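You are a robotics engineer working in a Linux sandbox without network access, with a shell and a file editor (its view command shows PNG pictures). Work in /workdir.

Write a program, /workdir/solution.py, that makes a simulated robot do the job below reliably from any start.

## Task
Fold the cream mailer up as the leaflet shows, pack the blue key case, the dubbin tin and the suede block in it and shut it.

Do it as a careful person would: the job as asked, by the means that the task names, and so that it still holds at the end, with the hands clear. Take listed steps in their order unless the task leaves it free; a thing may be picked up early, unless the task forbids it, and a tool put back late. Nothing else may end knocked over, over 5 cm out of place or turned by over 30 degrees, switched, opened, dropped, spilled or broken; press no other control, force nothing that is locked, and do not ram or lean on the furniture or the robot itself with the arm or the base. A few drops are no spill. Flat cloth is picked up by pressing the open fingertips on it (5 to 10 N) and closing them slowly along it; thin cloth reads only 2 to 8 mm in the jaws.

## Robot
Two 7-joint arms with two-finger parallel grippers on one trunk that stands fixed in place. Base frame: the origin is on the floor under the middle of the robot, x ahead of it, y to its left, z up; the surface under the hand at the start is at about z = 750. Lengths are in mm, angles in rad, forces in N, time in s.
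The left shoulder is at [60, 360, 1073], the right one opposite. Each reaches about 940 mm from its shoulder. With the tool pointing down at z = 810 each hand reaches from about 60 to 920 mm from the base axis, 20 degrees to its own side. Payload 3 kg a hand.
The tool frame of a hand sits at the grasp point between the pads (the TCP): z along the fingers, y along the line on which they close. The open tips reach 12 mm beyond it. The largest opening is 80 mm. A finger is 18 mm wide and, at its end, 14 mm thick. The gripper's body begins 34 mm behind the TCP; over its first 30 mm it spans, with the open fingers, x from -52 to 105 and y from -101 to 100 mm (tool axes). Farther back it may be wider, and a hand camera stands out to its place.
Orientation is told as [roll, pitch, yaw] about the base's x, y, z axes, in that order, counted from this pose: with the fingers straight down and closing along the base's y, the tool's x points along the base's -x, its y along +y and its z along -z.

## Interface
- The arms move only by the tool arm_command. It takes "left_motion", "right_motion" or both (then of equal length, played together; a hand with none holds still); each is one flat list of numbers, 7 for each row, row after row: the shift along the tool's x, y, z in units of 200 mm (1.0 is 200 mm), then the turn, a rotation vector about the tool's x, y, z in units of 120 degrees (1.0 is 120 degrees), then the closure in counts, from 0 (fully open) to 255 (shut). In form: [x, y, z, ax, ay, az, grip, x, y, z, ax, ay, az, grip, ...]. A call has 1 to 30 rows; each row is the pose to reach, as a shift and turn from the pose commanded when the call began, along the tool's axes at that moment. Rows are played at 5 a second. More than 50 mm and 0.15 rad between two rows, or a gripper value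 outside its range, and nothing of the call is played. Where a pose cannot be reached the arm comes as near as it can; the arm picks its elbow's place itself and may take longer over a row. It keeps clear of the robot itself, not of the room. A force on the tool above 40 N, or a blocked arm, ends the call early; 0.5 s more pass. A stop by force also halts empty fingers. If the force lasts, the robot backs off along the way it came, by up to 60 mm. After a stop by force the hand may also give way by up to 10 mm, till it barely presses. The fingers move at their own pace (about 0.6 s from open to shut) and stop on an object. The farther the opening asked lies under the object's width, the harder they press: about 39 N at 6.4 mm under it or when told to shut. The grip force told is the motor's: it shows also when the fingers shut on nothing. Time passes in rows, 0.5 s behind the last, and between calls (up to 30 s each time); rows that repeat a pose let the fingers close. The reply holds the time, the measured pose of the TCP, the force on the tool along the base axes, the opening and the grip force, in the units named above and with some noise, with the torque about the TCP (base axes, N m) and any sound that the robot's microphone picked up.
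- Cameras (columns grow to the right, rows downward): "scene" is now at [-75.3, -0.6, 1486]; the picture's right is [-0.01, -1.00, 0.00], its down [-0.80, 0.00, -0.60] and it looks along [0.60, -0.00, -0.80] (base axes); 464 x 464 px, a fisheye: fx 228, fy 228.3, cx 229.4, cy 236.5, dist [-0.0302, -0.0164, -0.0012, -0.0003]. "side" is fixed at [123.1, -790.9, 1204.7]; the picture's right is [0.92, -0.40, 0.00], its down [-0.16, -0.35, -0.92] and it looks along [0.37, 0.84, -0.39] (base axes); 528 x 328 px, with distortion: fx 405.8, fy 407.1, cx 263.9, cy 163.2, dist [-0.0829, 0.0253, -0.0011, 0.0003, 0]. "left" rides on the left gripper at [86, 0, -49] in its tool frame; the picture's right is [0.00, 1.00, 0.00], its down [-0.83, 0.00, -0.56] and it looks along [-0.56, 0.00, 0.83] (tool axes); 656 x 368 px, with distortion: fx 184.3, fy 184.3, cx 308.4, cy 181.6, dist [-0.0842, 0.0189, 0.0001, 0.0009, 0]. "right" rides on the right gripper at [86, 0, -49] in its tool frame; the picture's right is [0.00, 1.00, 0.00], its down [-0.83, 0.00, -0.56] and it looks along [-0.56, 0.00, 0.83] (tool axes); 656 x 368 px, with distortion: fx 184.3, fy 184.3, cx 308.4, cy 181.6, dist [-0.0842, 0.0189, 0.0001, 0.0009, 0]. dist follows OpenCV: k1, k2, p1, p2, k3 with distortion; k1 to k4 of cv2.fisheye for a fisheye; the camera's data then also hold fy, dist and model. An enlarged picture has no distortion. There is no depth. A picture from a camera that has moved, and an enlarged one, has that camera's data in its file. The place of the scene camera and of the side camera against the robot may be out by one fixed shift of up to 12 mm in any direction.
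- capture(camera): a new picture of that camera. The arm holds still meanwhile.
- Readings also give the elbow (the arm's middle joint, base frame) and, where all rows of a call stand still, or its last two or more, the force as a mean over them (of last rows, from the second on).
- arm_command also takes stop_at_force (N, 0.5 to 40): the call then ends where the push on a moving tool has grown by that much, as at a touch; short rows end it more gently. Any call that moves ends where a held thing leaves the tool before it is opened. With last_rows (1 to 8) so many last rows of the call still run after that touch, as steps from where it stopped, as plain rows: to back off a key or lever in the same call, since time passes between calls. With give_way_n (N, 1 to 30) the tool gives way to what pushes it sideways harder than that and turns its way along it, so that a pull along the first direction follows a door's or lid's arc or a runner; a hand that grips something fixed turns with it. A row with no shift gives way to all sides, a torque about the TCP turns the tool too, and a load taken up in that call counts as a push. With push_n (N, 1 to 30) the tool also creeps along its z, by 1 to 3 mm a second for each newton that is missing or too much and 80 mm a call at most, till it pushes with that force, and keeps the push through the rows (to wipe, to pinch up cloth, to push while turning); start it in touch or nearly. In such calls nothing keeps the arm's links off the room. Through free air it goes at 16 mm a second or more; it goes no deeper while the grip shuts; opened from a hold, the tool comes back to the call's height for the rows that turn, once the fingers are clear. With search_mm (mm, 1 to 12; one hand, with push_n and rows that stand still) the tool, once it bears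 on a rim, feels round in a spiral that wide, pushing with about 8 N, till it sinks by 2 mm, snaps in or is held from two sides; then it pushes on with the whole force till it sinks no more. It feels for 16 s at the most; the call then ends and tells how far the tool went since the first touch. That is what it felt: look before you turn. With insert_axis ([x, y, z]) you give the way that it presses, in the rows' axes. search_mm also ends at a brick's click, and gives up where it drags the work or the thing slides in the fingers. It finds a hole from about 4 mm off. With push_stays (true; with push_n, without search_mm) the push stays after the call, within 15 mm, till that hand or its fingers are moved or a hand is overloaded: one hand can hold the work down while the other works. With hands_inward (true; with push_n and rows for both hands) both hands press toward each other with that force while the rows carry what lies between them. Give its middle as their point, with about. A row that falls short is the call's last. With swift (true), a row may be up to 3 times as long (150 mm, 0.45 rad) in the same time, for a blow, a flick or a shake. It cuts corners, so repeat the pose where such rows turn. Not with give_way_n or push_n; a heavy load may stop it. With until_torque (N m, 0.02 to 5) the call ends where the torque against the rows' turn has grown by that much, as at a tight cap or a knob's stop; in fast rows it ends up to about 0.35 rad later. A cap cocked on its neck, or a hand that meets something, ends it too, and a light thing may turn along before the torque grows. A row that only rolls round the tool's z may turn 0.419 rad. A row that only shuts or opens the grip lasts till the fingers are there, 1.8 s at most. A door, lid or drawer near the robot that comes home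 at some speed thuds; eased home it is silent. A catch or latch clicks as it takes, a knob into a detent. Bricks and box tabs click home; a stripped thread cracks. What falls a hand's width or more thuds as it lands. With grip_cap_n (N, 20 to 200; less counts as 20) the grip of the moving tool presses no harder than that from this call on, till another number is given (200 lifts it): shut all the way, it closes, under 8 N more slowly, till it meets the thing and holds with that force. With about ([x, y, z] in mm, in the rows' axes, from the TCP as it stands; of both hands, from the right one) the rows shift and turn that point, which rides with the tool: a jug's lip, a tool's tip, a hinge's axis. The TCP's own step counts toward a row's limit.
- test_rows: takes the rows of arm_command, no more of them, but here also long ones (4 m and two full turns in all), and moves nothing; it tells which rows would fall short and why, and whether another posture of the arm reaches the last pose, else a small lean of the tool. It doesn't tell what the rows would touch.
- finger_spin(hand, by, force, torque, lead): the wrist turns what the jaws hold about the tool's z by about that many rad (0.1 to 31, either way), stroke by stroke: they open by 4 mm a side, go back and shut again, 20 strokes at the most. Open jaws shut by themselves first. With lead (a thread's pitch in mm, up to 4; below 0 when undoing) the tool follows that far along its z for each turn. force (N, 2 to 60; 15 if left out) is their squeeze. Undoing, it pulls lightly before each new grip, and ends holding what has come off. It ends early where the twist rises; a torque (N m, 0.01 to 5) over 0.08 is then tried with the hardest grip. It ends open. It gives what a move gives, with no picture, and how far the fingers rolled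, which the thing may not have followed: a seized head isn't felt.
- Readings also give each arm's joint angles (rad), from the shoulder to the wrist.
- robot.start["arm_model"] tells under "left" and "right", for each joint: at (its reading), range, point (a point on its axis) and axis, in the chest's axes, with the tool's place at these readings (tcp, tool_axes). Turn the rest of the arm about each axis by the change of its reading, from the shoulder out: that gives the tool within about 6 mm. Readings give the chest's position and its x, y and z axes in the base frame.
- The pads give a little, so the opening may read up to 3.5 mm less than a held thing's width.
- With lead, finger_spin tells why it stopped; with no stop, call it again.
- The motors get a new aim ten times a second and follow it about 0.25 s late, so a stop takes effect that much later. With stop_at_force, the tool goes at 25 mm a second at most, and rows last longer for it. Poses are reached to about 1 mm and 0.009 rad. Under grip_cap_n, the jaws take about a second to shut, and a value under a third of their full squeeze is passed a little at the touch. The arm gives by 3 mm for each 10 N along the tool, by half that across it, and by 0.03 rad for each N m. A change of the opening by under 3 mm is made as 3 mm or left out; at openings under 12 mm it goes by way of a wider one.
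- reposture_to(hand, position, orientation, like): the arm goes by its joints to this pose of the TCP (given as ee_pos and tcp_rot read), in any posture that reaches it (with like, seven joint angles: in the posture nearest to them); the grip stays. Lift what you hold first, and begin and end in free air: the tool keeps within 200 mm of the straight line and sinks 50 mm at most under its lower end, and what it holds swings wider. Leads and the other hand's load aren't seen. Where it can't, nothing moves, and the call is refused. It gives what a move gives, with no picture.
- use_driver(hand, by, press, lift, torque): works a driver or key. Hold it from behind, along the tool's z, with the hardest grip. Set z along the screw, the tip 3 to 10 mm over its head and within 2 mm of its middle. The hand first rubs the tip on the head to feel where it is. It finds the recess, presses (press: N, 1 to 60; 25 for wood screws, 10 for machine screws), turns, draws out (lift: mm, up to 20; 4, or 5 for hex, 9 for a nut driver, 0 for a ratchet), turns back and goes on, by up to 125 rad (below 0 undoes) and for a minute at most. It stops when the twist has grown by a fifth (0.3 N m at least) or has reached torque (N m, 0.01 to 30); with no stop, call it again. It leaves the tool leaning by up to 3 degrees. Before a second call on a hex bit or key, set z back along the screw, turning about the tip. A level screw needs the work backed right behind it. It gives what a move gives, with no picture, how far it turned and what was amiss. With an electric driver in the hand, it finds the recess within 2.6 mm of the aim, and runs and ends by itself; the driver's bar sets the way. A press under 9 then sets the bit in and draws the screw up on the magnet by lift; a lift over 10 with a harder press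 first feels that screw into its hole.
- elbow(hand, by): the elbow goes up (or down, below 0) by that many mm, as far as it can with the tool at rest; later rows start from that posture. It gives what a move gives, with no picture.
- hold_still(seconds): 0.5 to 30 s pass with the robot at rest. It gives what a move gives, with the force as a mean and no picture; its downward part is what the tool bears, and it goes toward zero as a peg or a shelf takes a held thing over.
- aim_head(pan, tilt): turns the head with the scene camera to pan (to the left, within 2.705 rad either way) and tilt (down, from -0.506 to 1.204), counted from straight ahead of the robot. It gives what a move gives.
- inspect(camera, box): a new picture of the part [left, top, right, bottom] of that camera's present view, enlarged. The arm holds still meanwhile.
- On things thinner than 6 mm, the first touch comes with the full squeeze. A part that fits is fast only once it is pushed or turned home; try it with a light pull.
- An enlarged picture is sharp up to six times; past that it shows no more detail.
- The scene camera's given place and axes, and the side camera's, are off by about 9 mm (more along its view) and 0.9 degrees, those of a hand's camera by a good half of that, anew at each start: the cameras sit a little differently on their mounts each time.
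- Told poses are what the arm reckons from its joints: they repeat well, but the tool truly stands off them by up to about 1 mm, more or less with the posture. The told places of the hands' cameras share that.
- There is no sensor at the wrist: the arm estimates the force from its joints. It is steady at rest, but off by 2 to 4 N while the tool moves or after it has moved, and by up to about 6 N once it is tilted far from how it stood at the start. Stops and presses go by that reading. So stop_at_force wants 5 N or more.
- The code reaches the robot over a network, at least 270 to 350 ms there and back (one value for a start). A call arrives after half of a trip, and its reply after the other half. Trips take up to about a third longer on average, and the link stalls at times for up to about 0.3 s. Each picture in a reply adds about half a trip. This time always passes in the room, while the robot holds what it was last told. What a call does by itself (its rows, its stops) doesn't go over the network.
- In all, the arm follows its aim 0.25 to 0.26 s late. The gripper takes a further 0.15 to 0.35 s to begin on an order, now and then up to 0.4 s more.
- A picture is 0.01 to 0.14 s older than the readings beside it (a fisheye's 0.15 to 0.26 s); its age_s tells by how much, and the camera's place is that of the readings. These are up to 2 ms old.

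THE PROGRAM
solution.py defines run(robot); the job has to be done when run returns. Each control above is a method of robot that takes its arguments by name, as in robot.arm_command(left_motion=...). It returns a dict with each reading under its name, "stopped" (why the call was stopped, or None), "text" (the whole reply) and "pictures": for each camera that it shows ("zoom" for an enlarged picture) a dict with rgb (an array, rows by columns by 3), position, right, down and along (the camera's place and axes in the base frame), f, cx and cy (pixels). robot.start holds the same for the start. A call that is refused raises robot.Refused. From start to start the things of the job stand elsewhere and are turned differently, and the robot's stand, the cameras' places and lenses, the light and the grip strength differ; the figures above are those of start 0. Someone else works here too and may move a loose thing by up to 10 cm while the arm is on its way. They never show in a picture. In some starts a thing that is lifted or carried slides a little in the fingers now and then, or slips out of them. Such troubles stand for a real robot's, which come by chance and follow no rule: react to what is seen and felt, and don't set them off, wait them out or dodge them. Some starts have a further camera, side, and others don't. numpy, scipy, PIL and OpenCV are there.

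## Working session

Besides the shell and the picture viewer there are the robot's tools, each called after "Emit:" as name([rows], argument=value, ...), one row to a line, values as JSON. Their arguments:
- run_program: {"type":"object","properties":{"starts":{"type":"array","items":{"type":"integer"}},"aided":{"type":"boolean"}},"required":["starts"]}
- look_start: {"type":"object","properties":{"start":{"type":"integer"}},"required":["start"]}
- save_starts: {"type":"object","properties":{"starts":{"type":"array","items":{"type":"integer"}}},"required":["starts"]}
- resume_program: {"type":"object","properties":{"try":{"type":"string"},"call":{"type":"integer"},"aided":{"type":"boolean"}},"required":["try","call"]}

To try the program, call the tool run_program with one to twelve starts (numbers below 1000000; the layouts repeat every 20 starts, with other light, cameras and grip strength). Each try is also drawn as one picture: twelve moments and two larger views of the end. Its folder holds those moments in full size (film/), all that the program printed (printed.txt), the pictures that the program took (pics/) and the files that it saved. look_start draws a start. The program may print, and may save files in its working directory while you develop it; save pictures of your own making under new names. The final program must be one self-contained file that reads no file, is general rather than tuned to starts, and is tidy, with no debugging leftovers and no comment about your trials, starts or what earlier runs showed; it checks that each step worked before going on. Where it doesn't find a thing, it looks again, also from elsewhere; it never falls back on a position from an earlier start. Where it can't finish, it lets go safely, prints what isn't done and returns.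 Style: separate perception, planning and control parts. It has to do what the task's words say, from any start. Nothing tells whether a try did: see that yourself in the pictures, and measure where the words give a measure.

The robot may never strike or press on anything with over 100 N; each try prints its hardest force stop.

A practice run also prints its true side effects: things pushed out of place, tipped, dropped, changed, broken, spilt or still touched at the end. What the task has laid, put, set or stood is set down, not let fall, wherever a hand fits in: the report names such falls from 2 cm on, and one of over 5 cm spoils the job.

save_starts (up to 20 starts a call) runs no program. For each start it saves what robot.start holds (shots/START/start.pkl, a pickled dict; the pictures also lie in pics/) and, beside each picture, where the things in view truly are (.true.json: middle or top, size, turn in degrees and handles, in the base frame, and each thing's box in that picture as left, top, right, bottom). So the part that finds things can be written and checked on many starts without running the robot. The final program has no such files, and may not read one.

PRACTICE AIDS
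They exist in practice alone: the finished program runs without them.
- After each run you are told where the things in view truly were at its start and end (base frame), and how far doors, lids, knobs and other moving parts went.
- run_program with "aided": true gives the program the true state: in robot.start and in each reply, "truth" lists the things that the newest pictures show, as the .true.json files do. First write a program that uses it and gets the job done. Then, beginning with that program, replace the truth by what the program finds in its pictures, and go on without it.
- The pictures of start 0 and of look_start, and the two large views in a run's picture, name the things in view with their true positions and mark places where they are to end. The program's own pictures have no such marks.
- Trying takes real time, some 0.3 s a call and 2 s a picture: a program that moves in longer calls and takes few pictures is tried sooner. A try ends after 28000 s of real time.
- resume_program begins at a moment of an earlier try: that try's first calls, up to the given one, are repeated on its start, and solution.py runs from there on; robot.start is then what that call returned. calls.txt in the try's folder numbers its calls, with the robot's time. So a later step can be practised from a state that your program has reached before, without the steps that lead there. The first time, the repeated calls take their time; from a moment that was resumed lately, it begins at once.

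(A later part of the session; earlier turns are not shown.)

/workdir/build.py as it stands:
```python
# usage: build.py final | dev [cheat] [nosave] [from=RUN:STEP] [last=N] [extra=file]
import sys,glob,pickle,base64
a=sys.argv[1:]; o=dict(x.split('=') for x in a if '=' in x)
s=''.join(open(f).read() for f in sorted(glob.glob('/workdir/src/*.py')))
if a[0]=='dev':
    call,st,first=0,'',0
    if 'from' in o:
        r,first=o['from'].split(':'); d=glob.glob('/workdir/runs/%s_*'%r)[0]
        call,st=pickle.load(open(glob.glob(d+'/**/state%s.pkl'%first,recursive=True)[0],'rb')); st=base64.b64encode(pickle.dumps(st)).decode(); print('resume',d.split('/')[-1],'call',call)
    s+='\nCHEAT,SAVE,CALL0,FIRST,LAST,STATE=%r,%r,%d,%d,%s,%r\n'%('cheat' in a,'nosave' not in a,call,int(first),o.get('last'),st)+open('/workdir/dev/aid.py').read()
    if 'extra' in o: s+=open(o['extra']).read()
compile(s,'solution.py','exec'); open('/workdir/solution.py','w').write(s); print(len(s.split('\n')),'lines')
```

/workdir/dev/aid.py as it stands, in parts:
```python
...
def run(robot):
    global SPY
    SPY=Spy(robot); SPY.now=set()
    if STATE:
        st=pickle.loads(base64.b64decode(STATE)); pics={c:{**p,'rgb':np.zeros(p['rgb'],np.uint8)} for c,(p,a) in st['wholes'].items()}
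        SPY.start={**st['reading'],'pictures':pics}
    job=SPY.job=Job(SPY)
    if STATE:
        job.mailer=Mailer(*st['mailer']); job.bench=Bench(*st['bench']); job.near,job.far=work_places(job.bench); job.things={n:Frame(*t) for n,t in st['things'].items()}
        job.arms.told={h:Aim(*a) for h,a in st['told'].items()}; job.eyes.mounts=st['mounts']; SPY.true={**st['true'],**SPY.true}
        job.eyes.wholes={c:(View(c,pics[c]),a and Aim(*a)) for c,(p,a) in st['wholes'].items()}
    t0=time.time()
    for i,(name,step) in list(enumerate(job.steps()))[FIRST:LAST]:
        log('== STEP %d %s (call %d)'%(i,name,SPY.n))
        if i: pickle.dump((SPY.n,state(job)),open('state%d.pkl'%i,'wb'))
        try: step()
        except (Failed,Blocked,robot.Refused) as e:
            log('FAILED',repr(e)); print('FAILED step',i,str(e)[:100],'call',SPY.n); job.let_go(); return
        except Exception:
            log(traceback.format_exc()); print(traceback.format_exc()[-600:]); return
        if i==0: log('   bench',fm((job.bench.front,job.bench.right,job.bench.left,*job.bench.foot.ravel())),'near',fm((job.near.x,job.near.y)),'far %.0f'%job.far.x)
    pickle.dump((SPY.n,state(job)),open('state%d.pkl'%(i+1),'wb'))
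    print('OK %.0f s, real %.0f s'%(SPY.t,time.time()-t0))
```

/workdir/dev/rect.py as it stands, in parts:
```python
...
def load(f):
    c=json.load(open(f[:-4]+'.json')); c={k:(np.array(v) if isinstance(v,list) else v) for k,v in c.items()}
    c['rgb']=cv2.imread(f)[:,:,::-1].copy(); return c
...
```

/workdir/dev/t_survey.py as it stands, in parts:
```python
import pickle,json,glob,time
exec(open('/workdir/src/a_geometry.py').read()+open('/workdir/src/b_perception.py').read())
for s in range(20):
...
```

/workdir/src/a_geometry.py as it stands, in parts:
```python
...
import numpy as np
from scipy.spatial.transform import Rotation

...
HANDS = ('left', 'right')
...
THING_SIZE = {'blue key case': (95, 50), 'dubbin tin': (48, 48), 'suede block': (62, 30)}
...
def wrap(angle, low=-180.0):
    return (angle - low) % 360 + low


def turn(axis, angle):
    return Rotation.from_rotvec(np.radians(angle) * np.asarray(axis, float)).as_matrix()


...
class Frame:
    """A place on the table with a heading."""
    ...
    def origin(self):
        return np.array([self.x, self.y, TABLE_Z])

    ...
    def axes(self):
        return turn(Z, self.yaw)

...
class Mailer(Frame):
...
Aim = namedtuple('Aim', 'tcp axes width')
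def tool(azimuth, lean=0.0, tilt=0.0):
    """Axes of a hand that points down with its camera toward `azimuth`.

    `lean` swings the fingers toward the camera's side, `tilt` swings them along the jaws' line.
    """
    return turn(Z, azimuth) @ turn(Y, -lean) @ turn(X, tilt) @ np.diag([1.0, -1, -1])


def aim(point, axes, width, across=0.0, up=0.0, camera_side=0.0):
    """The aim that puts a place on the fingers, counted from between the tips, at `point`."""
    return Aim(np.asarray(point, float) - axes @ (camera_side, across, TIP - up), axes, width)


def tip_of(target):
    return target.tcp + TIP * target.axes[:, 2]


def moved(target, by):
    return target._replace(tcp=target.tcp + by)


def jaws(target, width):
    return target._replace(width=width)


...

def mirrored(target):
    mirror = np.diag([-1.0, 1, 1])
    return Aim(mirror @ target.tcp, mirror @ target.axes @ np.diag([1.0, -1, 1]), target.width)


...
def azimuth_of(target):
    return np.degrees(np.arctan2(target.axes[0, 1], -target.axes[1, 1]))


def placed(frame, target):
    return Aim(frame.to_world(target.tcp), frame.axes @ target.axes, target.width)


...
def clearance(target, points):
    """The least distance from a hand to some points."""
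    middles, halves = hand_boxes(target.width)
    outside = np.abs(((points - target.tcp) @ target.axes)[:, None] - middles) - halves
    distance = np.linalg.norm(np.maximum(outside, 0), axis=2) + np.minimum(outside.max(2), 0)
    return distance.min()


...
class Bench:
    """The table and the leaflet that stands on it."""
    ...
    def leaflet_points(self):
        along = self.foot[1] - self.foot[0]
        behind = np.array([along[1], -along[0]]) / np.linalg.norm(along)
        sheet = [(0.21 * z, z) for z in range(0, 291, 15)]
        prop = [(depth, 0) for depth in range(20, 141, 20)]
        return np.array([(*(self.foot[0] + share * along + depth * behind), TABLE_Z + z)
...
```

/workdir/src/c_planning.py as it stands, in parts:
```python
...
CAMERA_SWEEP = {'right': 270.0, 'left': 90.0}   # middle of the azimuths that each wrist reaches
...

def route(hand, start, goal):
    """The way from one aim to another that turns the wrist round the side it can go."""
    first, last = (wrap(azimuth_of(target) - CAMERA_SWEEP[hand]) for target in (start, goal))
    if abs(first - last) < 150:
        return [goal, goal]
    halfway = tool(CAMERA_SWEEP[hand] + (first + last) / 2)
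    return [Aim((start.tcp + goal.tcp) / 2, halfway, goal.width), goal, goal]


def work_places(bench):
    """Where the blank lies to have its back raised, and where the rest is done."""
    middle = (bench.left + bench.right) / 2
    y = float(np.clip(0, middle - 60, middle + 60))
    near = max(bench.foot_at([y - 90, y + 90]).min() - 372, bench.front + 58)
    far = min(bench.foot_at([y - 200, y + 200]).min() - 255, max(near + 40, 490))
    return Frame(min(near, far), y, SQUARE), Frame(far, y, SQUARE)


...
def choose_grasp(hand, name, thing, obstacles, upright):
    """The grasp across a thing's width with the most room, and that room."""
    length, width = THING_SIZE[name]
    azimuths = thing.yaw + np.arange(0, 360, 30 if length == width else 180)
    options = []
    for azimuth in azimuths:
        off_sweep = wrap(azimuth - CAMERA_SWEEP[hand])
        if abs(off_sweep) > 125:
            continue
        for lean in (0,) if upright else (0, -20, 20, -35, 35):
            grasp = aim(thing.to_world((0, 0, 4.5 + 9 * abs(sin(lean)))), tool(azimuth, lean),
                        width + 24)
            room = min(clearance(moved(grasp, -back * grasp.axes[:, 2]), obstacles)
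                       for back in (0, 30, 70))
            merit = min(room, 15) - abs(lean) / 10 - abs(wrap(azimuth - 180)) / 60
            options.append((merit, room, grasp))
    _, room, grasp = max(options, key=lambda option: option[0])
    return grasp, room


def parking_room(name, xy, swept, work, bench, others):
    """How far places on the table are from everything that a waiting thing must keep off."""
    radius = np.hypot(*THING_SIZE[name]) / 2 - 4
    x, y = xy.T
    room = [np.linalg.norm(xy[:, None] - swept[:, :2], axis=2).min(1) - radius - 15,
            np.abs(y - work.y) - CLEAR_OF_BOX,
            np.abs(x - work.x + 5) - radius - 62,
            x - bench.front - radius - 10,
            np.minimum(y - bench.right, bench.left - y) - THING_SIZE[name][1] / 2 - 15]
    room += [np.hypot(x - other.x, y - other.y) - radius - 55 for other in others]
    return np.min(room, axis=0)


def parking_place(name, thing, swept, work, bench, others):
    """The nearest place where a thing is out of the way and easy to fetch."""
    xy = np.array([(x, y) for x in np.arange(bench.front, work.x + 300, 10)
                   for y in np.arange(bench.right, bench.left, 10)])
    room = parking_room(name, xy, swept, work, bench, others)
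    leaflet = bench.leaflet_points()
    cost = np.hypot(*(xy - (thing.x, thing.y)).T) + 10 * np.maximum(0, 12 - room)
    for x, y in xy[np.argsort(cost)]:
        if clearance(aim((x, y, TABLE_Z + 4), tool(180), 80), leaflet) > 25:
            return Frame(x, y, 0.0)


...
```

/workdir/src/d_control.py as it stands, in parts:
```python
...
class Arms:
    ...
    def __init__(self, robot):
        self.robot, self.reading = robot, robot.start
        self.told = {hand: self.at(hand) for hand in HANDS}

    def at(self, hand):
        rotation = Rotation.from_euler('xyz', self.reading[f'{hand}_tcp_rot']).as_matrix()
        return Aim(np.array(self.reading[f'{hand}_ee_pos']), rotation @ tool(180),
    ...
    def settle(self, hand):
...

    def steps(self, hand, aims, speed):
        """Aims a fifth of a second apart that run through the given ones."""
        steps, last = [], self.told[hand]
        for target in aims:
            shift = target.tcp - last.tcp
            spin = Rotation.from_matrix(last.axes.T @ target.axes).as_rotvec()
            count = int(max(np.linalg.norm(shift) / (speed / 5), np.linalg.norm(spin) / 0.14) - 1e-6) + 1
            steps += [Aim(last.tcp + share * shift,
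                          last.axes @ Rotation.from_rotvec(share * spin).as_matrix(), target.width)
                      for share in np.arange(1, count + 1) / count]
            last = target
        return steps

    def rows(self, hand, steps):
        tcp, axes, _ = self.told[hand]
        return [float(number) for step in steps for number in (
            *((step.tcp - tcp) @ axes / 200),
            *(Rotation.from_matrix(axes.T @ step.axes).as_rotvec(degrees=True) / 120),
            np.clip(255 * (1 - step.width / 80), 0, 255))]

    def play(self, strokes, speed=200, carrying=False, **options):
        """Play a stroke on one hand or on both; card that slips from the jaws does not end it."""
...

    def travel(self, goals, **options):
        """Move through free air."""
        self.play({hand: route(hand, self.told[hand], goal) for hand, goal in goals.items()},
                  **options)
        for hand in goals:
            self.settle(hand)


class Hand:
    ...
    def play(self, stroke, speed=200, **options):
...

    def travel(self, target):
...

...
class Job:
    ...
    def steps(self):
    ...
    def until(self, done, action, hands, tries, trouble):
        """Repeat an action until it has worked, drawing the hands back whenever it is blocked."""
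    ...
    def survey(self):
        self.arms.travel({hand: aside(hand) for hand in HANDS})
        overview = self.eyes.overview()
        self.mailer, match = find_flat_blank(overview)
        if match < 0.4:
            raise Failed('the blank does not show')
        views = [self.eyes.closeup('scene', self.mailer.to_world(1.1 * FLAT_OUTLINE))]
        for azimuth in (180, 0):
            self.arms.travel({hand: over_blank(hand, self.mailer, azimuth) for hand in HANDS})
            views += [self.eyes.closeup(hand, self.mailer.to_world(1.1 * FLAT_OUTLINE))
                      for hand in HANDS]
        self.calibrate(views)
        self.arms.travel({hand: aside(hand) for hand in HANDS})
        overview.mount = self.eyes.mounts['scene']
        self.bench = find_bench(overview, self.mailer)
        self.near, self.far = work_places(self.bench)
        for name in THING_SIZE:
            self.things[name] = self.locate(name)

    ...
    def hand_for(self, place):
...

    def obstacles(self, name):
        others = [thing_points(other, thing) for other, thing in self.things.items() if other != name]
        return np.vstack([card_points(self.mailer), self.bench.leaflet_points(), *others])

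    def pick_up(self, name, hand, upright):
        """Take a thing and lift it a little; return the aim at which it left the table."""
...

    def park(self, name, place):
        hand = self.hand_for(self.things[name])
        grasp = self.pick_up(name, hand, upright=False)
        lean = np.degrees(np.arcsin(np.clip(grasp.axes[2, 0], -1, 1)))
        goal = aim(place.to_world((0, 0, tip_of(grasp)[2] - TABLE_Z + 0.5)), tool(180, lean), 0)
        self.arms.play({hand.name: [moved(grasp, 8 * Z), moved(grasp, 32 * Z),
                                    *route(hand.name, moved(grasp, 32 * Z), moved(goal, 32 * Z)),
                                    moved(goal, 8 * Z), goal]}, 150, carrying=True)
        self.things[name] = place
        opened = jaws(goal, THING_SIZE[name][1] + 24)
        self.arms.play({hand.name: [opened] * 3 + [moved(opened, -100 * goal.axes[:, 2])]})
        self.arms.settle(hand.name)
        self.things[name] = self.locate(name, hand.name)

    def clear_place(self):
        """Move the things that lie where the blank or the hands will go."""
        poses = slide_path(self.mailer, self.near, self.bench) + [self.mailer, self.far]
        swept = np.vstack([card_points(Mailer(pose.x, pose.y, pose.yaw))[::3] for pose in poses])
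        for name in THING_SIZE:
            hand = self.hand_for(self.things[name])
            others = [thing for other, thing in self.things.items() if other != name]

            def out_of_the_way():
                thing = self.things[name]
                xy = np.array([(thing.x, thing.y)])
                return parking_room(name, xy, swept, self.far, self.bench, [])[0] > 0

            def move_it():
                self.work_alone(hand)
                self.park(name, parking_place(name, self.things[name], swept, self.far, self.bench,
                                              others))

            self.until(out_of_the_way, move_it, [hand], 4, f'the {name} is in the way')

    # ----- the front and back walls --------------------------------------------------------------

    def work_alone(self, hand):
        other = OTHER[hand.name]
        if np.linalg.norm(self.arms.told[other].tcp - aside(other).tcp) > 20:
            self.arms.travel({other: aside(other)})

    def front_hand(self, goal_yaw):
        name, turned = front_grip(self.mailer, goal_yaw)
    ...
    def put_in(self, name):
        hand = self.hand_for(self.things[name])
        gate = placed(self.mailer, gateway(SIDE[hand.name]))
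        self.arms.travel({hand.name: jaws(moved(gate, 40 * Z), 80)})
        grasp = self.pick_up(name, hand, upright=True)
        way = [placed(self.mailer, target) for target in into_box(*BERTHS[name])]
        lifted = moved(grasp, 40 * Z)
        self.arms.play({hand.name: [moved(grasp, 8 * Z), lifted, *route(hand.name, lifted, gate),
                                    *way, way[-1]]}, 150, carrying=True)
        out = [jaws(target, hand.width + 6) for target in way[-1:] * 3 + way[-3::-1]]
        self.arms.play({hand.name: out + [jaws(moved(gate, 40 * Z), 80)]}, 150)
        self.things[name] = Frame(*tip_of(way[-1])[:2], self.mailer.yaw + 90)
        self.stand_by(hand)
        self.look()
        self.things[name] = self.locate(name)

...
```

```bash
cd /workdir; cat > dev/mock.py <<'EOF'
# dry run: kinematics only, every guess comes true; checks clearance to the leaflet
import pickle,json,glob,sys
exec(''.join(open(f).read() for f in sorted(glob.glob('/workdir/src/*.py'))))
class R:
    class Refused(Exception): pass
    def __init__(s,n):
        s.start=pickle.load(open(f'/workdir/shots/{n}/start.pkl','rb')); s.r=dict(s.start); s.r.update(stopped=None,text=''); s.rows=0; s.calls=0; s.worst=(999,''); s.trace=[]; s.pics=0
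        s.th={t['name']:t for fn in glob.glob(f'/workdir/shots/{n}/pics/*.true.json') for t in json.load(open(fn))['things']}
    def arm_command(s,**k):
        s.calls+=1; f=sys._getframe(1)
        while f.f_code.co_name in('play','travel','press'): f=f.f_back
        tag='%s:%d'%(f.f_code.co_name,f.f_lineno)
        for h in HANDS:
            if h+'_motion' in k:
                m=np.array(k[h+'_motion']).reshape(-1,7); assert 1<=len(m)<=30
                A=Rotation.from_euler('xyz',s.r[h+'_tcp_rot']).as_matrix()@tool(180); p=np.array(s.r[h+'_ee_pos']); last=(p,A)
                for row in m:
                    q=p+A@row[:3]*200; B=A@Rotation.from_rotvec(row[3:6]*120,degrees=True).as_matrix()
                    assert np.linalg.norm(q-last[0])<50 and Rotation.from_matrix(last[1].T@B).magnitude()<.15
                    last=(q,B); a=Aim(q,B,80*(1-row[6]/255)); s.trace.append((h,tag,a,s.job.mailer))
                    if s.job.bench: s.worst=min(s.worst,(round(clearance(a,s.leaf)),tag))
                s.r[h+'_ee_pos']=q; s.r[h+'_tcp_rot']=Rotation.from_matrix(B@tool(180)).as_euler('xyz'); s.r[h+'_grip_width']=max(a.width,s.w if 'pick_up' in tag else 3)
        s.rows+=len(m); return s.r
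    def aim_head(s,**k): return s.r
    def capture(s,camera): return s.start
    def inspect(s,camera,box): s.pics+=1; return {'pictures':{'zoom':s.start['pictures'][camera]}}
class J(Job):
    def fit(s,guess,views,loose): return guess
    def calibrate(s,views):
        t=s.arms.robot.th['cream mailer']; s.mailer=Mailer(*t['centre'][:2],t['yaw'])
    def locate(s,name,camera='scene'):
        s.arms.robot.w=THING_SIZE[name][1]
        t=s.arms.robot.th[name]; return s.things.get(name) or Frame(*t['centre'][:2],t['yaw'])
def dry(n):
    r=R(n); j=r.job=J(r); t=r.th['leaflet']; u=turn(Z,t['yaw'])[:2,0]; b=np.array([-u[1],u[0]]); c=np.array(t['centre'][:2])-68*b
    r.leaf=Bench(0,0,0,np.array([c+210*u,c-210*u])).leaflet_points()
    for name,step in j.steps():
        step()
        if name.startswith('clear'): parked={k[:4]:(round(v.x),round(v.y)) for k,v in j.things.items()}
    print(n,'calls',r.calls,'pics',r.pics,'time %.0f'%(r.rows/5+r.calls*.9+r.pics*.8),'leaflet',r.worst,'near %.0f far %.0f y %.0f'%(j.near.x,j.far.x,j.far.y),parked)
    return r
if __name__=='__main__':
    for n in map(int,sys.argv[1:]): dry(n)
EOF
time python3 dev/mock.py $(seq 0 19)
```

```text
Traceback (most recent call last):
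  File "/workdir/dev/mock.py", line 43, in <module>
    for n in map(int,sys.argv[1:]): dry(n)
                                    ~~~^^^
  File "/workdir/dev/mock.py", line 35, in dry
    r=R(n); j=r.job=J(r); t=r.th['leaflet']; u=turn(Z,t['yaw'])[:2,0]; b=np.array([-u[1],u[0]]); c=np.array(t['centre'][:2])-68*b
                            ~~~~^^^^^^^^^^^
KeyError: 'leaflet'

real	0m1.197s
user	0m1.196s
sys	0m0.211s
```

```bash
cd /workdir; python3 - <<'EOF'
p='dev/mock.py'; s=open(p).read()
s=s.replace("t=r.th['leaflet']; u=turn(Z,t['yaw'])[:2,0]; b=np.array([-u[1],u[0]]); c=np.array(t['centre'][:2])-68*b\n    r.leaf=Bench(0,0,0,np.array([c+210*u,c-210*u])).leaflet_points()",
"t=r.th.get('leaflet')\n    if t: u=turn(Z,t['yaw'])[:2,0]; b=np.array([-u[1],u[0]]); c=np.array(t['centre'][:2])-68*b; r.leaf=Bench(0,0,0,np.array([c+210*u,c-210*u])).leaflet_points()\n    else: r.leaf=None")
s=s.replace("clearance(a,s.leaf)","clearance(a,s.job.bench.leaflet_points() if s.leaf is None else s.leaf)")
open(p,'w').write(s)
EOF
time python3 dev/mock.py $(seq 0 19)
```

```text
0 calls 173 pics 69 time 567 leaflet (40, 'lever:1244') near 304 far 397 y 0 {'blue': (676, 262), 'dubb': (496, -280), 'sued': (553, -365)}
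1 calls 172 pics 69 time 563 leaflet (37, 'swing:1319') near 390 far 490 y 0 {'blue': (616, 276), 'dubb': (626, -308), 'sued': (712, -278)}
2 calls 182 pics 69 time 590 leaflet (15, 'pick_up:1184') near 299 far 411 y 0 {'blue': (536, 374), 'dubb': (616, -276), 'sued': (516, -276)}
3 calls 183 pics 69 time 591 leaflet (23, 'park:1194') near 389 far 489 y 90 {'blue': (668, 410), 'dubb': (588, -190), 'sued': (698, -190)}
4 calls 177 pics 69 time 580 leaflet (17, 'swing:1319') near 381 far 490 y 0 {'blue': (624, 351), 'dubb': (712, -276), 'sued': (322, -276)}
5 calls 177 pics 69 time 574 leaflet (-15, 'pick_up:1184') near 360 far 477 y 0 {'blue': (642, 331), 'dubb': (364, -292), 'sued': (634, -272)}
6 calls 182 pics 69 time 586 leaflet (0, 'swing:1319') near 370 far 487 y 48 {'blue': (608, 342), 'dubb': (618, -228), 'sued': (748, -228)}
7 calls 177 pics 69 time 575 leaflet (33, 'swing:1319') near 423 far 490 y 0 {'blue': (640, 280), 'dubb': (640, -298), 'sued': (380, -280)}
8 calls 183 pics 69 time 588 leaflet (23, 'swing:1319') near 392 far 490 y 0 {'blue': (610, 362), 'dubb': (380, -278), 'sued': (680, -278)}
9 calls 184 pics 69 time 600 leaflet (25, 'swing:1319') near 374 far 489 y 96 {'blue': (612, 404), 'dubb': (672, -176), 'sued': (582, -186)}
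10 calls 178 pics 69 time 578 leaflet (-9, 'park:1194') near 336 far 432 y 0 {'blue': (618, 287), 'dubb': (316, -272), 'sued': (596, -272)}
11 calls 184 pics 69 time 595 leaflet (24, 'swing:1319') near 462 far 502 y 0 {'blue': (622, 272), 'dubb': (602, -378), 'sued': (792, -338)}
12 calls 183 pics 69 time 587 leaflet (30, 'lever:1244') near 355 far 449 y 0 {'blue': (576, 302), 'dubb': (556, -298), 'sued': (336, -388)}
13 calls 178 pics 69 time 577 leaflet (6, 'swing:1319') near 432 far 490 y 14 {'blue': (607, 377), 'dubb': (634, -264), 'sued': (374, -264)}
14 calls 186 pics 73 time 607 leaflet (23, 'swing:1319') near 440 far 490 y 0 {'blue': (616, 332), 'dubb': (376, -288), 'sued': (636, -288)}
15 calls 177 pics 69 time 576 leaflet (25, 'swing:1319') near 415 far 490 y 0 {'blue': (608, 354), 'dubb': (578, -266), 'sued': (666, -278)}
16 calls 177 pics 69 time 575 leaflet (21, 'swing:1319') near 347 far 457 y 0 {'blue': (768, 326), 'dubb': (342, -284), 'sued': (562, -274)}
17 calls 177 pics 69 time 573 leaflet (13, 'pick_up:1184') near 349 far 445 y 0 {'blue': (623, 300), 'dubb': (334, -276), 'sued': (614, -276)}
18 calls 182 pics 69 time 589 leaflet (-47, 'park:1194') near 445 far 490 y 20 {'blue': (670, 292), 'dubb': (720, -258), 'sued': (610, -258)}
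19 calls 186 pics 73 time 610 leaflet (-1, 'swing:1319') near 492 far 532 y 0 {'blue': (650, 340), 'dubb': (640, -300), 'sued': (740, -280)}
real	6m27.387s
user	5m47.727s
sys	0m38.921s
```

```bash
cd /workdir; python3 - <<'EOF'
p='src/a_geometry.py'; s=open(p).read()
s=s.replace('from scipy.spatial.transform','from scipy.spatial import KDTree\nfrom scipy.spatial.transform')
s=s.replace('''def mirrored(target):''','''def between(first, last, longest, widest):
    """Evenly spaced aims after `first` and up to `last`, with steps no longer or wider than given."""
    shift = last.tcp - first.tcp
    spin = Rotation.from_matrix(first.axes.T @ last.axes).as_rotvec(degrees=True)
    count = int(max(np.linalg.norm(shift) / longest, np.linalg.norm(spin) / widest) - 1e-6) + 1
    return [Aim(first.tcp + share * shift, first.axes @ turn(spin, share), last.width)
            for share in np.arange(1, count + 1) / count]


def mirrored(target):''')
s=s.replace('''def placed(frame, target):''','''def lean_of(target):
    return np.degrees(np.arcsin(np.clip(target.axes[2, 0], -1, 1)))


def placed(frame, target):''')
open(p,'w').write(s)

p='src/c_planning.py'; s=open(p).read()
s=s.replace("np.linalg.norm(xy[:, None] - swept[:, :2], axis=2).min(1) - radius - 15","KDTree(swept[:, :2]).query(xy)[0] - radius - 15")
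old=s[s.index('def route(hand'):s.index('def work_places')]
s=s.replace(old,'''def route(hand, start, goal, leaflet=None):
    """The way between two aims that turns the wrist round the side it can go, off the leaflet."""
    first, last = (wrap(azimuth_of(target) - CAMERA_SWEEP[hand]) for target in (start, goal))
    halfway = between(start, goal, np.linalg.norm(goal.tcp - start.tcp) / 2 + 1e-3, np.inf)[0]
    corners = [start, goal]
    if abs(first - last) > 150:
        corners.insert(1, halfway._replace(axes=tool(CAMERA_SWEEP[hand] + (first + last) / 2)))
    way = [step for ends in zip(corners, corners[1:]) for step in between(*ends, 39, 7.9)]
    if leaflet is not None:
        room = min(25, *(clearance(end, leaflet) - 1 for end in (start, goal)))
        for index in range(len(way) - 1):
            while clearance(way[index], leaflet) < room:
                way[index] = moved(way[index], -8 * X)
    return way + [goal]


''')
old=s[s.index('def parking_place'):s.index('# ====',s.index('def parking_place'))]
s=s.replace(old,'''def parking_aim(name, grasp, swept, work, bench, others):
    """Where to put a held thing down: the nearest place out of the way that is easy to fetch from."""
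    xy = np.array([(x, y) for x in np.arange(bench.front, work.x + 300, 10)
                   for y in np.arange(bench.right, bench.left, 10)])
    room = parking_room(name, xy, swept, work, bench, others)
    leaflet, tip, lean = bench.leaflet_points(), tip_of(grasp), lean_of(grasp)
    cost = np.hypot(*(xy - tip[:2]).T) + 10 * np.maximum(0, 12 - room)
    for x, y in xy[np.argsort(cost)]:
        goal = aim((x, y, tip[2] + 0.5), tool(180, lean), 0)
        if min(clearance(target, leaflet) for target in (
                goal, moved(goal, -100 * goal.axes[:, 2]), aim((x, y, tip[2]), tool(180), 80))) > 30:
            return goal


''')
s=s.replace('for back in (0, 30, 70))','for back in (0, 30, 65, 100))')
open(p,'w').write(s)

p='src/d_control.py'; s=open(p).read()
old=s[s.index('        steps, last = [], self.told[hand]'):s.index('    def rows(')]
s=s.replace(old,'''        return [step for ends in zip([self.told[hand], *aims], aims)
                for step in between(*ends, speed / 5, 8)]

''')
s=s.replace('''    def travel(self, goals, **options):
        """Move through free air."""
        self.play({hand: route(hand, self.told[hand], goal) for hand, goal in goals.items()},
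                  **options)
''','''    def travel(self, goals):
        """Move through free air."""
        self.play({hand: route(hand, self.told[hand], goal, self.leaflet)
                   for hand, goal in goals.items()})
''')
s=s.replace('''        self.told = {hand: self.at(hand) for hand in HANDS}

    def at''','''        self.told = {hand: self.at(hand) for hand in HANDS}
        self.leaflet = None

    def at''')
s=s.replace('''        self.near, self.far = work_places(self.bench)
''','''        self.arms.leaflet = self.bench.leaflet_points()
        self.near, self.far = work_places(self.bench)
''')
s=s.replace("self.bench.leaflet_points(), *others","self.arms.leaflet, *others")
old=s[s.index('    def park(self'):s.index('    def clear_place')]
s=s.replace(old,'''    def park(self, name, swept):
        hand = self.hand_for(self.things[name])
        self.work_alone(hand)
        grasp = self.pick_up(name, hand, upright=False)
        others = [thing for other, thing in self.things.items() if other != name]
        goal = parking_aim(name, grasp, swept, self.far, self.bench, others)
        lifted = moved(grasp, 32 * Z)
        across = route(hand.name, lifted, moved(goal, 32 * Z), self.arms.leaflet)
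        self.arms.play({hand.name: [moved(grasp, 8 * Z), lifted, *across, moved(goal, 8 * Z), goal]},
                       carrying=True)
        self.things[name] = Frame(*tip_of(goal)[:2], 0.0)
        opened = jaws(goal, THING_SIZE[name][1] + 24)
        self.arms.play({hand.name: [opened] * 3 + [moved(opened, -100 * goal.axes[:, 2])]})
        self.arms.settle(hand.name)
        self.things[name] = self.locate(name, hand.name)

''')
old=s[s.index("        for name in THING_SIZE:\n            hand = self.hand_for"):s.index('    # ----- the front and back')]
s=s.replace(old,'''
        def out_of_the_way(name):
            xy = self.things[name].origin[None, :2]
            return parking_room(name, xy, swept, self.far, self.bench, [])[0] > 0

        for name in THING_SIZE:
            self.until(lambda: out_of_the_way(name), lambda: self.park(name, swept),
                       [self.hand_for(self.things[name])], 4, f'the {name} is in the way')

''')
s=s.replace('''        self.arms.play({hand.name: [moved(grasp, 8 * Z), lifted, *route(hand.name, lifted, gate),
                                    *way, way[-1]]}, 150, carrying=True)''','''        across = route(hand.name, lifted, gate, self.arms.leaflet)
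        self.arms.play({hand.name: [moved(grasp, 8 * Z), lifted, *across, *way, way[-1]]},
                       carrying=True)''')
open(p,'w').write(s)
p='dev/aid.py'; s=open(p).read()
s=s.replace("job.near,job.far=work_places(job.bench);","job.near,job.far=work_places(job.bench); job.arms.leaflet=job.bench.leaflet_points();")
open(p,'w').write(s)
p='dev/mock.py'; s=open(p).read()
s=s.replace("s.job.bench.leaflet_points() if","s.job.arms.leaflet if")
open(p,'w').write(s)
EOF
time timeout 200 python3 dev/mock.py 5 18 10; python3 build.py dev cheat
```

```text
5 calls 176 pics 69 time 570 leaflet (-15, 'pick_up:1201') near 360 far 477 y 0 {'blue': (642, 331), 'dubb': (364, -292), 'sued': (634, -272)}
18 calls 182 pics 69 time 586 leaflet (-7, 'park:1214') near 445 far 490 y 20 {'blue': (600, 442), 'dubb': (720, -258), 'sued': (610, -258)}
10 calls 178 pics 69 time 576 leaflet (31, 'pick_up:1201') near 336 far 432 y 0 {'blue': (618, 287), 'dubb': (316, -272), 'sued': (596, -272)}
1632 lines
real	0m31.280s
user	0m30.527s
sys	0m0.361s
```

Emit:
run_program(starts=[17,1,0,14], aided=true)

```text
start 17: the program ran to its end; ended at 755 s after 354 calls; force stops 0; side effects: none; picture: runs/044_start17/film.png
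truly, at the start (base frame, mm): cream mailer middle [403.0, 3.0, 751.0], turned -91.0 degrees; blue key case middle [623.0, 300.0, 758.0], turned -105.0 degrees; cream mailer inside top [407.0, 3.0, 753.0], turned -91.0 degrees; dubbin tin middle [423.0, -266.0, 758.0], turned 6.0 degrees; suede block middle [618.0, -174.0, 758.0], turned -155.0 degrees; cream mailer left back ear middle [490.0, 117.0, 751.0], turned to 0.0 degrees (shut 90.0, open 0.0); cream mailer left inner wall middle [405.0, 194.0, 751.0], turned to 0.0 degrees (shut 90.0, open 0.0); cream mailer left wall top middle [404.0, 161.0, 751.0], turned to 0.0 degrees (shut 90.0, open 0.0); cream mailer left outer wall middle [404.0, 127.0, 751.0], turned to -0.0 degrees (shut 90.0, open 0.0); cream mailer left lid wing middle [577.0, 105.0, 751.0], turned to 0.0 degrees (shut 90.0, open 0.0); cream mailer back wall middle [490.0, 2.0, 751.0], turned to -0.0 degrees (shut 90.0, open 0.0); cream mailer left front ear middle [318.0, 118.0, 751.0], turned to -0.0 degrees (shut 90.0, open 0.0); cream mailer lid middle [575.0, 1.0, 751.0], turned to -0.0 degrees (shut 90.0, open 0.0); cream mailer tuck flap middle [657.0, 0.0, 751.0], turned to -0.0 degrees (shut 90.0, open 0.0); leaflet middle [775.0, -69.0, 895.0], turned -100.0 degrees; cream mailer front wall middle [316.0, 4.0, 751.0], turned to 0.0 degrees (shut 90.0, open 0.0)
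truly, at the end (base frame, mm): cream mailer middle [480.0, 1.0, 752.0], turned -92.0 degrees; blue key case middle [485.0, 54.0, 761.0], turned -7.0 degrees; cream mailer inside top [484.0, 1.0, 753.0], turned -92.0 degrees; dubbin tin middle [473.0, -39.0, 761.0], turned -65.0 degrees; suede block middle [480.0, 3.0, 761.0], turned 177.0 degrees; cream mailer left lid wing middle [487.0, 104.0, 833.0], turned to -15.3 degrees (shut 90.0, open 0.0); cream mailer right wall top middle [477.0, -90.0, 813.0], turned to 90.3 degrees (shut 90.0, open 0.0); cream mailer left wall top middle [483.0, 91.0, 812.0], turned to 94.9 degrees (shut 90.0, open 0.0); cream mailer right lid wing middle [473.0, -76.0, 806.0], turned to 103.2 degrees (shut 90.0, open 0.0); cream mailer right front ear middle [445.0, -88.0, 781.0], turned to 89.5 degrees (shut 90.0, open 0.0); cream mailer right outer wall middle [477.0, -93.0, 782.0], turned to 89.5 degrees (shut 90.0, open 0.0); cream mailer lid middle [482.0, 1.0, 827.0], turned to 73.9 degrees (shut 90.0, open 0.0); cream mailer left front ear middle [451.0, 92.0, 781.0], turned to 89.5 degrees (shut 90.0, open 0.0); cream mailer right inner wall middle [477.0, -86.0, 782.0], turned to 89.0 degrees (shut 90.0, open 0.0); cream mailer left outer wall middle [483.0, 94.0, 782.0], turned to 89.5 degrees (shut 90.0, open 0.0); cream mailer left inner wall middle [483.0, 87.0, 782.0], turned to 84.5 degrees (shut 90.0, open 0.0)
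truly, parts that move: cream mailer left back ear turns from 90 (shut) to 0 (open) degrees: 0 at the start, -21.1 to 150.2 on the way, 89.5 at the end; cream mailer left inner wall turns from 90 (shut) to 0 (open) degrees: 0 at the start, 0 to 107 on the way, 84.5 at the end; cream mailer left wall top turns from 90 (shut) to 0 (open) degrees: 0 at the start, -0.3 to 94.9 on the way, 94.9 at the end; cream mailer left outer wall turns from 90 (shut) to 0 (open) degrees: -0 at the start, -0.1 to 90.4 on the way, 89.5 at the end; cream mailer left lid wing turns from 90 (shut) to 0 (open) degrees: 0 at the start, -25.5 to 33.4 on the way, -15.3 at the end; cream mailer back wall turns from 90 (shut) to 0 (open) degrees: -0 at the start, -0.1 to 146.4 on the way, 90.9 at the end; cream mailer left front ear turns from 90 (shut) to 0 (open) degrees: -0 at the start, -21 to 162.7 on the way, 89.5 at the end; cream mailer lid turns from 90 (shut) to 0 (open) degrees: -0 at the start, -1.9 to 88.9 on the way, 73.9 at the end
FAILED step 8 the lid stands open call 350

start 1: the program ran to its end; ended at 385 s after 196 calls; force stops 0; side effects: none; picture: runs/044_start1/film.png
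truly, at the start (base frame, mm): cream mailer middle [434.0, -136.0, 751.0], turned -63.0 degrees; blue key case middle [533.0, 226.0, 758.0], turned -9.0 degrees; cream mailer inside top [438.0, -134.0, 753.0], turned -63.0 degrees; dubbin tin middle [626.0, -308.0, 758.0], turned 59.0 degrees; suede block middle [712.0, -278.0, 758.0], turned 34.0 degrees; cream mailer right inner wall middle [522.0, -306.0, 751.0], turned to 0.0 degrees (shut 90.0, open 0.0); cream mailer right wall top middle [506.0, -276.0, 751.0], turned to 0.0 degrees (shut 90.0, open 0.0); cream mailer right outer wall middle [491.0, -246.0, 751.0], turned to -0.0 degrees (shut 90.0, open 0.0); cream mailer right back ear middle [563.0, -199.0, 751.0], turned to 0.0 degrees (shut 90.0, open 0.0); cream mailer right front ear middle [411.0, -277.0, 751.0], turned to -0.0 degrees (shut 90.0, open 0.0); leaflet middle [848.0, 40.0, 895.0], turned -96.0 degrees; cream mailer right lid wing middle [636.0, -150.0, 751.0], turned to 0.0 degrees (shut 90.0, open 0.0); cream mailer tuck flap middle [661.0, -20.0, 751.0], turned to -0.0 degrees (shut 90.0, open 0.0); cream mailer back wall middle [512.0, -96.0, 751.0], turned to -0.0 degrees (shut 90.0, open 0.0); cream mailer front wall middle [357.0, -176.0, 751.0], turned to 0.0 degrees (shut 90.0, open 0.0); cream mailer left lid wing middle [541.0, 36.0, 751.0], turned to 0.0 degrees (shut 90.0, open 0.0)
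truly, at the end (base frame, mm): cream mailer middle [493.0, 0.0, 751.0], turned -89.0 degrees; blue key case middle [751.0, 319.0, 758.0], turned 43.0 degrees; cream mailer inside top [497.0, 0.0, 753.0], turned -89.0 degrees; dubbin tin middle [629.0, -308.0, 758.0], turned 54.0 degrees; suede block middle [712.0, -278.0, 758.0], turned 34.0 degrees; cream mailer left lid wing middle [574.0, 105.0, 863.0], turned to 0.1 degrees (shut 90.0, open 0.0); cream mailer left inner wall middle [490.0, 191.0, 752.0], turned to 0.1 degrees (shut 90.0, open 0.0); cream mailer right front ear middle [443.0, -115.0, 781.0], turned to 19.8 degrees (shut 90.0, open 0.0); cream mailer left wall top middle [491.0, 157.0, 752.0], turned to -0.1 degrees (shut 90.0, open 0.0); cream mailer right lid wing middle [578.0, -104.0, 863.0], turned to -1.3 degrees (shut 90.0, open 0.0); cream mailer left front ear middle [428.0, 113.0, 780.0], turned to -7.5 degrees (shut 90.0, open 0.0); cream mailer left back ear middle [562.0, 115.0, 777.0], turned to -5.0 degrees (shut 90.0, open 0.0); cream mailer left outer wall middle [491.0, 124.0, 752.0], turned to 0.0 degrees (shut 90.0, open 0.0); cream mailer right wall top middle [495.0, -158.0, 752.0], turned to 0.5 degrees (shut 90.0, open 0.0); cream mailer right inner wall middle [495.0, -192.0, 753.0], turned to 0.5 degrees (shut 90.0, open 0.0); cream mailer right outer wall middle [494.0, -124.0, 752.0], turned to 0.7 degrees (shut 90.0, open 0.0)
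truly, parts that move: cream mailer right inner wall turns from 90 (shut) to 0 (open) degrees: 0 at the start, 0 to 0.7 on the way, 0.5 at the end; cream mailer right wall top turns from 90 (shut) to 0 (open) degrees: 0 at the start, 0 to 0.7 on the way, 0.5 at the end; cream mailer right outer wall turns from 90 (shut) to 0 (open) degrees: -0 at the start, -0.6 to 0.9 on the way, 0.7 at the end; cream mailer right back ear turns from 90 (shut) to 0 (open) degrees: 0 at the start, -21.9 to 149 on the way, 77.9 at the end; cream mailer right front ear turns from 90 (shut) to 0 (open) degrees: -0 at the start, -21.7 to 42.7 on the way, 19.8 at the end; cream mailer right lid wing turns from 90 (shut) to 0 (open) degrees: 0 at the start, -1.4 to 0.2 on the way, -1.3 at the end; cream mailer tuck flap turns from 90 (shut) to 0 (open) degrees: -0 at the start, -0 to 61.2 on the way, 49.5 at the end; cream mailer back wall turns from 90 (shut) to 0 (open) degrees: -0 at the start, -0.1 to 146.7 on the way, 65.5 at the end
FAILED step 4 the right front ear springs back call 192

start 0: the program ran to its end; ended at 166 s after 83 calls; force stops 1, the hardest at 40 N; side effects: none; picture: runs/044_start0/film.png
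truly, at the start (base frame, mm): cream mailer middle [408.0, 44.0, 751.0], turned -112.0 degrees; blue key case middle [676.0, 262.0, 758.0], turned 77.0 degrees; cream mailer inside top [412.0, 42.0, 753.0], turned -112.0 degrees; dubbin tin middle [428.0, -261.0, 758.0], turned 13.0 degrees; suede block middle [553.0, -365.0, 758.0], turned -113.0 degrees; cream mailer left inner wall middle [481.0, 220.0, 751.0], turned to 0.0 degrees (shut 90.0, open 0.0); cream mailer left wall top middle [468.0, 189.0, 751.0], turned to 0.0 degrees (shut 90.0, open 0.0); cream mailer left outer wall middle [455.0, 158.0, 751.0], turned to -0.0 degrees (shut 90.0, open 0.0); cream mailer left back ear middle [531.0, 117.0, 751.0], turned to 0.0 degrees (shut 90.0, open 0.0); cream mailer left front ear middle [373.0, 182.0, 751.0], turned to -0.0 degrees (shut 90.0, open 0.0); cream mailer right lid wing middle [528.0, -119.0, 751.0], turned to 0.0 degrees (shut 90.0, open 0.0); cream mailer left lid wing middle [608.0, 74.0, 751.0], turned to 0.0 degrees (shut 90.0, open 0.0); cream mailer right back ear middle [443.0, -95.0, 751.0], turned to 0.0 degrees (shut 90.0, open 0.0); cream mailer back wall middle [489.0, 10.0, 751.0], turned to -0.0 degrees (shut 90.0, open 0.0); cream mailer right inner wall middle [335.0, -133.0, 751.0], turned to 0.0 degrees (shut 90.0, open 0.0); cream mailer right wall top middle [348.0, -102.0, 751.0], turned to 0.0 degrees (shut 90.0, open 0.0)
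truly, at the end (base frame, mm): cream mailer middle [308.0, -1.0, 752.0], turned -90.0 degrees; blue key case middle [676.0, 262.0, 758.0], turned 77.0 degrees; cream mailer inside top [312.0, -1.0, 753.0], turned -90.0 degrees; dubbin tin middle [497.0, -279.0, 758.0], turned 0.0 degrees; suede block middle [553.0, -365.0, 758.0], turned -113.0 degrees; cream mailer left front ear middle [237.0, 114.0, 777.0], turned to 0.0 degrees (shut 90.0, open 0.0); cream mailer left inner wall middle [309.0, 190.0, 752.0], turned to -0.0 degrees (shut 90.0, open 0.0); cream mailer left wall top middle [309.0, 157.0, 752.0], turned to -0.0 degrees (shut 90.0, open 0.0); cream mailer left outer wall middle [309.0, 123.0, 752.0], turned to 0.1 degrees (shut 90.0, open 0.0); cream mailer left back ear middle [394.0, 113.0, 752.0], turned to 0.1 degrees (shut 90.0, open 0.0); cream mailer front wall middle [236.0, -1.0, 778.0], turned to 59.2 degrees (shut 90.0, open 0.0); cream mailer left lid wing middle [482.0, 102.0, 752.0], turned to 0.1 degrees (shut 90.0, open 0.0); cream mailer right front ear middle [236.0, -115.0, 777.0], turned to 0.0 degrees (shut 90.0, open 0.0); cream mailer right inner wall middle [307.0, -192.0, 752.0], turned to -0.0 degrees (shut 90.0, open 0.0); cream mailer back wall middle [395.0, -2.0, 751.0], turned to 0.0 degrees (shut 90.0, open 0.0); cream mailer right wall top middle [307.0, -159.0, 752.0], turned to -0.0 degrees (shut 90.0, open 0.0)
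truly, parts that move: cream mailer left inner wall turns from 90 (shut) to 0 (open) degrees: 0 at the start, 0 to 0 on the way, -0 at the end; cream mailer left wall top turns from 90 (shut) to 0 (open) degrees: 0 at the start, 0 to 0 on the way, -0 at the end; cream mailer left outer wall turns from 90 (shut) to 0 (open) degrees: -0 at the start, -0 to 0.1 on the way, 0.1 at the end; cream mailer left back ear turns from 90 (shut) to 0 (open) degrees: 0 at the start, 0 to 0.1 on the way, 0.1 at the end; cream mailer left front ear turns from 90 (shut) to 0 (open) degrees: -0 at the start, -0 to -0 on the way, 0 at the end; cream mailer right lid wing turns from 90 (shut) to 0 (open) degrees: 0 at the start, 0 to 0.1 on the way, 0.1 at the end; cream mailer left lid wing turns from 90 (shut) to 0 (open) degrees: 0 at the start, 0 to 0.1 on the way, 0.1 at the end; cream mailer right back ear turns from 90 (shut) to 0 (open) degrees: 0 at the start, 0 to 0.1 on the way, 0.1 at the end
FAILED step 2 a pose was out of reach call 79

start 14: the program ran to its end; ended at 461 s after 221 calls; force stops 1, the hardest at 40 N; side effects: none; picture: runs/044_start14/film.png
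truly, at the start (base frame, mm): cream mailer middle [530.0, 0.0, 751.0], turned 67.0 degrees; blue key case middle [587.0, 334.0, 758.0], turned 70.0 degrees; cream mailer inside top [526.0, 1.0, 753.0], turned 67.0 degrees; dubbin tin middle [401.0, -285.0, 758.0], turned -69.0 degrees; suede block middle [619.0, -249.0, 758.0], turned 6.0 degrees; cream mailer left inner wall middle [454.0, -176.0, 751.0], turned to 0.0 degrees (shut 90.0, open 0.0); cream mailer left wall top middle [467.0, -145.0, 751.0], turned to 0.0 degrees (shut 90.0, open 0.0); cream mailer left front ear middle [563.0, -140.0, 751.0], turned to -0.0 degrees (shut 90.0, open 0.0); cream mailer right inner wall middle [606.0, 175.0, 751.0], turned to 0.0 degrees (shut 90.0, open 0.0); cream mailer left outer wall middle [480.0, -114.0, 751.0], turned to -0.0 degrees (shut 90.0, open 0.0); cream mailer right wall top middle [593.0, 144.0, 751.0], turned to 0.0 degrees (shut 90.0, open 0.0); cream mailer right outer wall middle [579.0, 113.0, 751.0], turned to -0.0 degrees (shut 90.0, open 0.0); cream mailer right back ear middle [497.0, 139.0, 751.0], turned to 0.0 degrees (shut 90.0, open 0.0); cream mailer left back ear middle [406.0, -72.0, 751.0], turned to 0.0 degrees (shut 90.0, open 0.0); cream mailer right front ear middle [654.0, 71.0, 751.0], turned to -0.0 degrees (shut 90.0, open 0.0); cream mailer front wall middle [609.0, -35.0, 751.0], turned to 0.0 degrees (shut 90.0, open 0.0)
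truly, at the end (base frame, mm): cream mailer middle [492.0, -1.0, 752.0], turned -90.0 degrees; blue key case middle [608.0, 336.0, 758.0], turned -179.0 degrees; cream mailer inside top [496.0, -1.0, 753.0], turned -90.0 degrees; dubbin tin middle [377.0, -284.0, 758.0], turned -60.0 degrees; suede block middle [638.0, -284.0, 758.0], turned 0.0 degrees; cream mailer left inner wall middle [491.0, 190.0, 752.0], turned to 0.1 degrees (shut 90.0, open 0.0); cream mailer left lid wing middle [593.0, 104.0, 859.0], turned to 0.2 degrees (shut 90.0, open 0.0); cream mailer right front ear middle [440.0, -115.0, 781.0], turned to 18.2 degrees (shut 90.0, open 0.0); cream mailer left wall top middle [491.0, 157.0, 752.0], turned to -0.1 degrees (shut 90.0, open 0.0); cream mailer left front ear middle [429.0, 113.0, 780.0], turned to -6.4 degrees (shut 90.0, open 0.0); cream mailer left back ear middle [562.0, 114.0, 777.0], turned to -6.0 degrees (shut 90.0, open 0.0); cream mailer left outer wall middle [492.0, 123.0, 752.0], turned to 0.0 degrees (shut 90.0, open 0.0); cream mailer right wall top middle [493.0, -159.0, 752.0], turned to 0.3 degrees (shut 90.0, open 0.0); cream mailer right inner wall middle [493.0, -192.0, 752.0], turned to 0.3 degrees (shut 90.0, open 0.0); cream mailer right lid wing middle [594.0, -105.0, 859.0], turned to 0.3 degrees (shut 90.0, open 0.0); cream mailer right outer wall middle [493.0, -125.0, 752.0], turned to 0.0 degrees (shut 90.0, open 0.0)
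truly, parts that move: cream mailer left inner wall turns from 90 (shut) to 0 (open) degrees: 0 at the start, 0 to 0.2 on the way, 0.1 at the end; cream mailer left wall top turns from 90 (shut) to 0 (open) degrees: 0 at the start, -0.2 to 0.3 on the way, -0.1 at the end; cream mailer left front ear turns from 90 (shut) to 0 (open) degrees: -0 at the start, -19.5 to -0 on the way, -6.4 at the end; cream mailer right inner wall turns from 90 (shut) to 0 (open) degrees: 0 at the start, -0.2 to 0.5 on the way, 0.3 at the end; cream mailer left outer wall turns from 90 (shut) to 0 (open) degrees: -0 at the start, -0.1 to 3 on the way, 0 at the end; cream mailer right wall top turns from 90 (shut) to 0 (open) degrees: 0 at the start, -0.3 to 0.6 on the way, 0.3 at the end; cream mailer right outer wall turns from 90 (shut) to 0 (open) degrees: -0 at the start, -0.9 to 0.9 on the way, 0 at the end; cream mailer right back ear turns from 90 (shut) to 0 (open) degrees: 0 at the start, -19.3 to 149.9 on the way, 78.6 at the end
FAILED step 4 the right front ear springs back call 217
```

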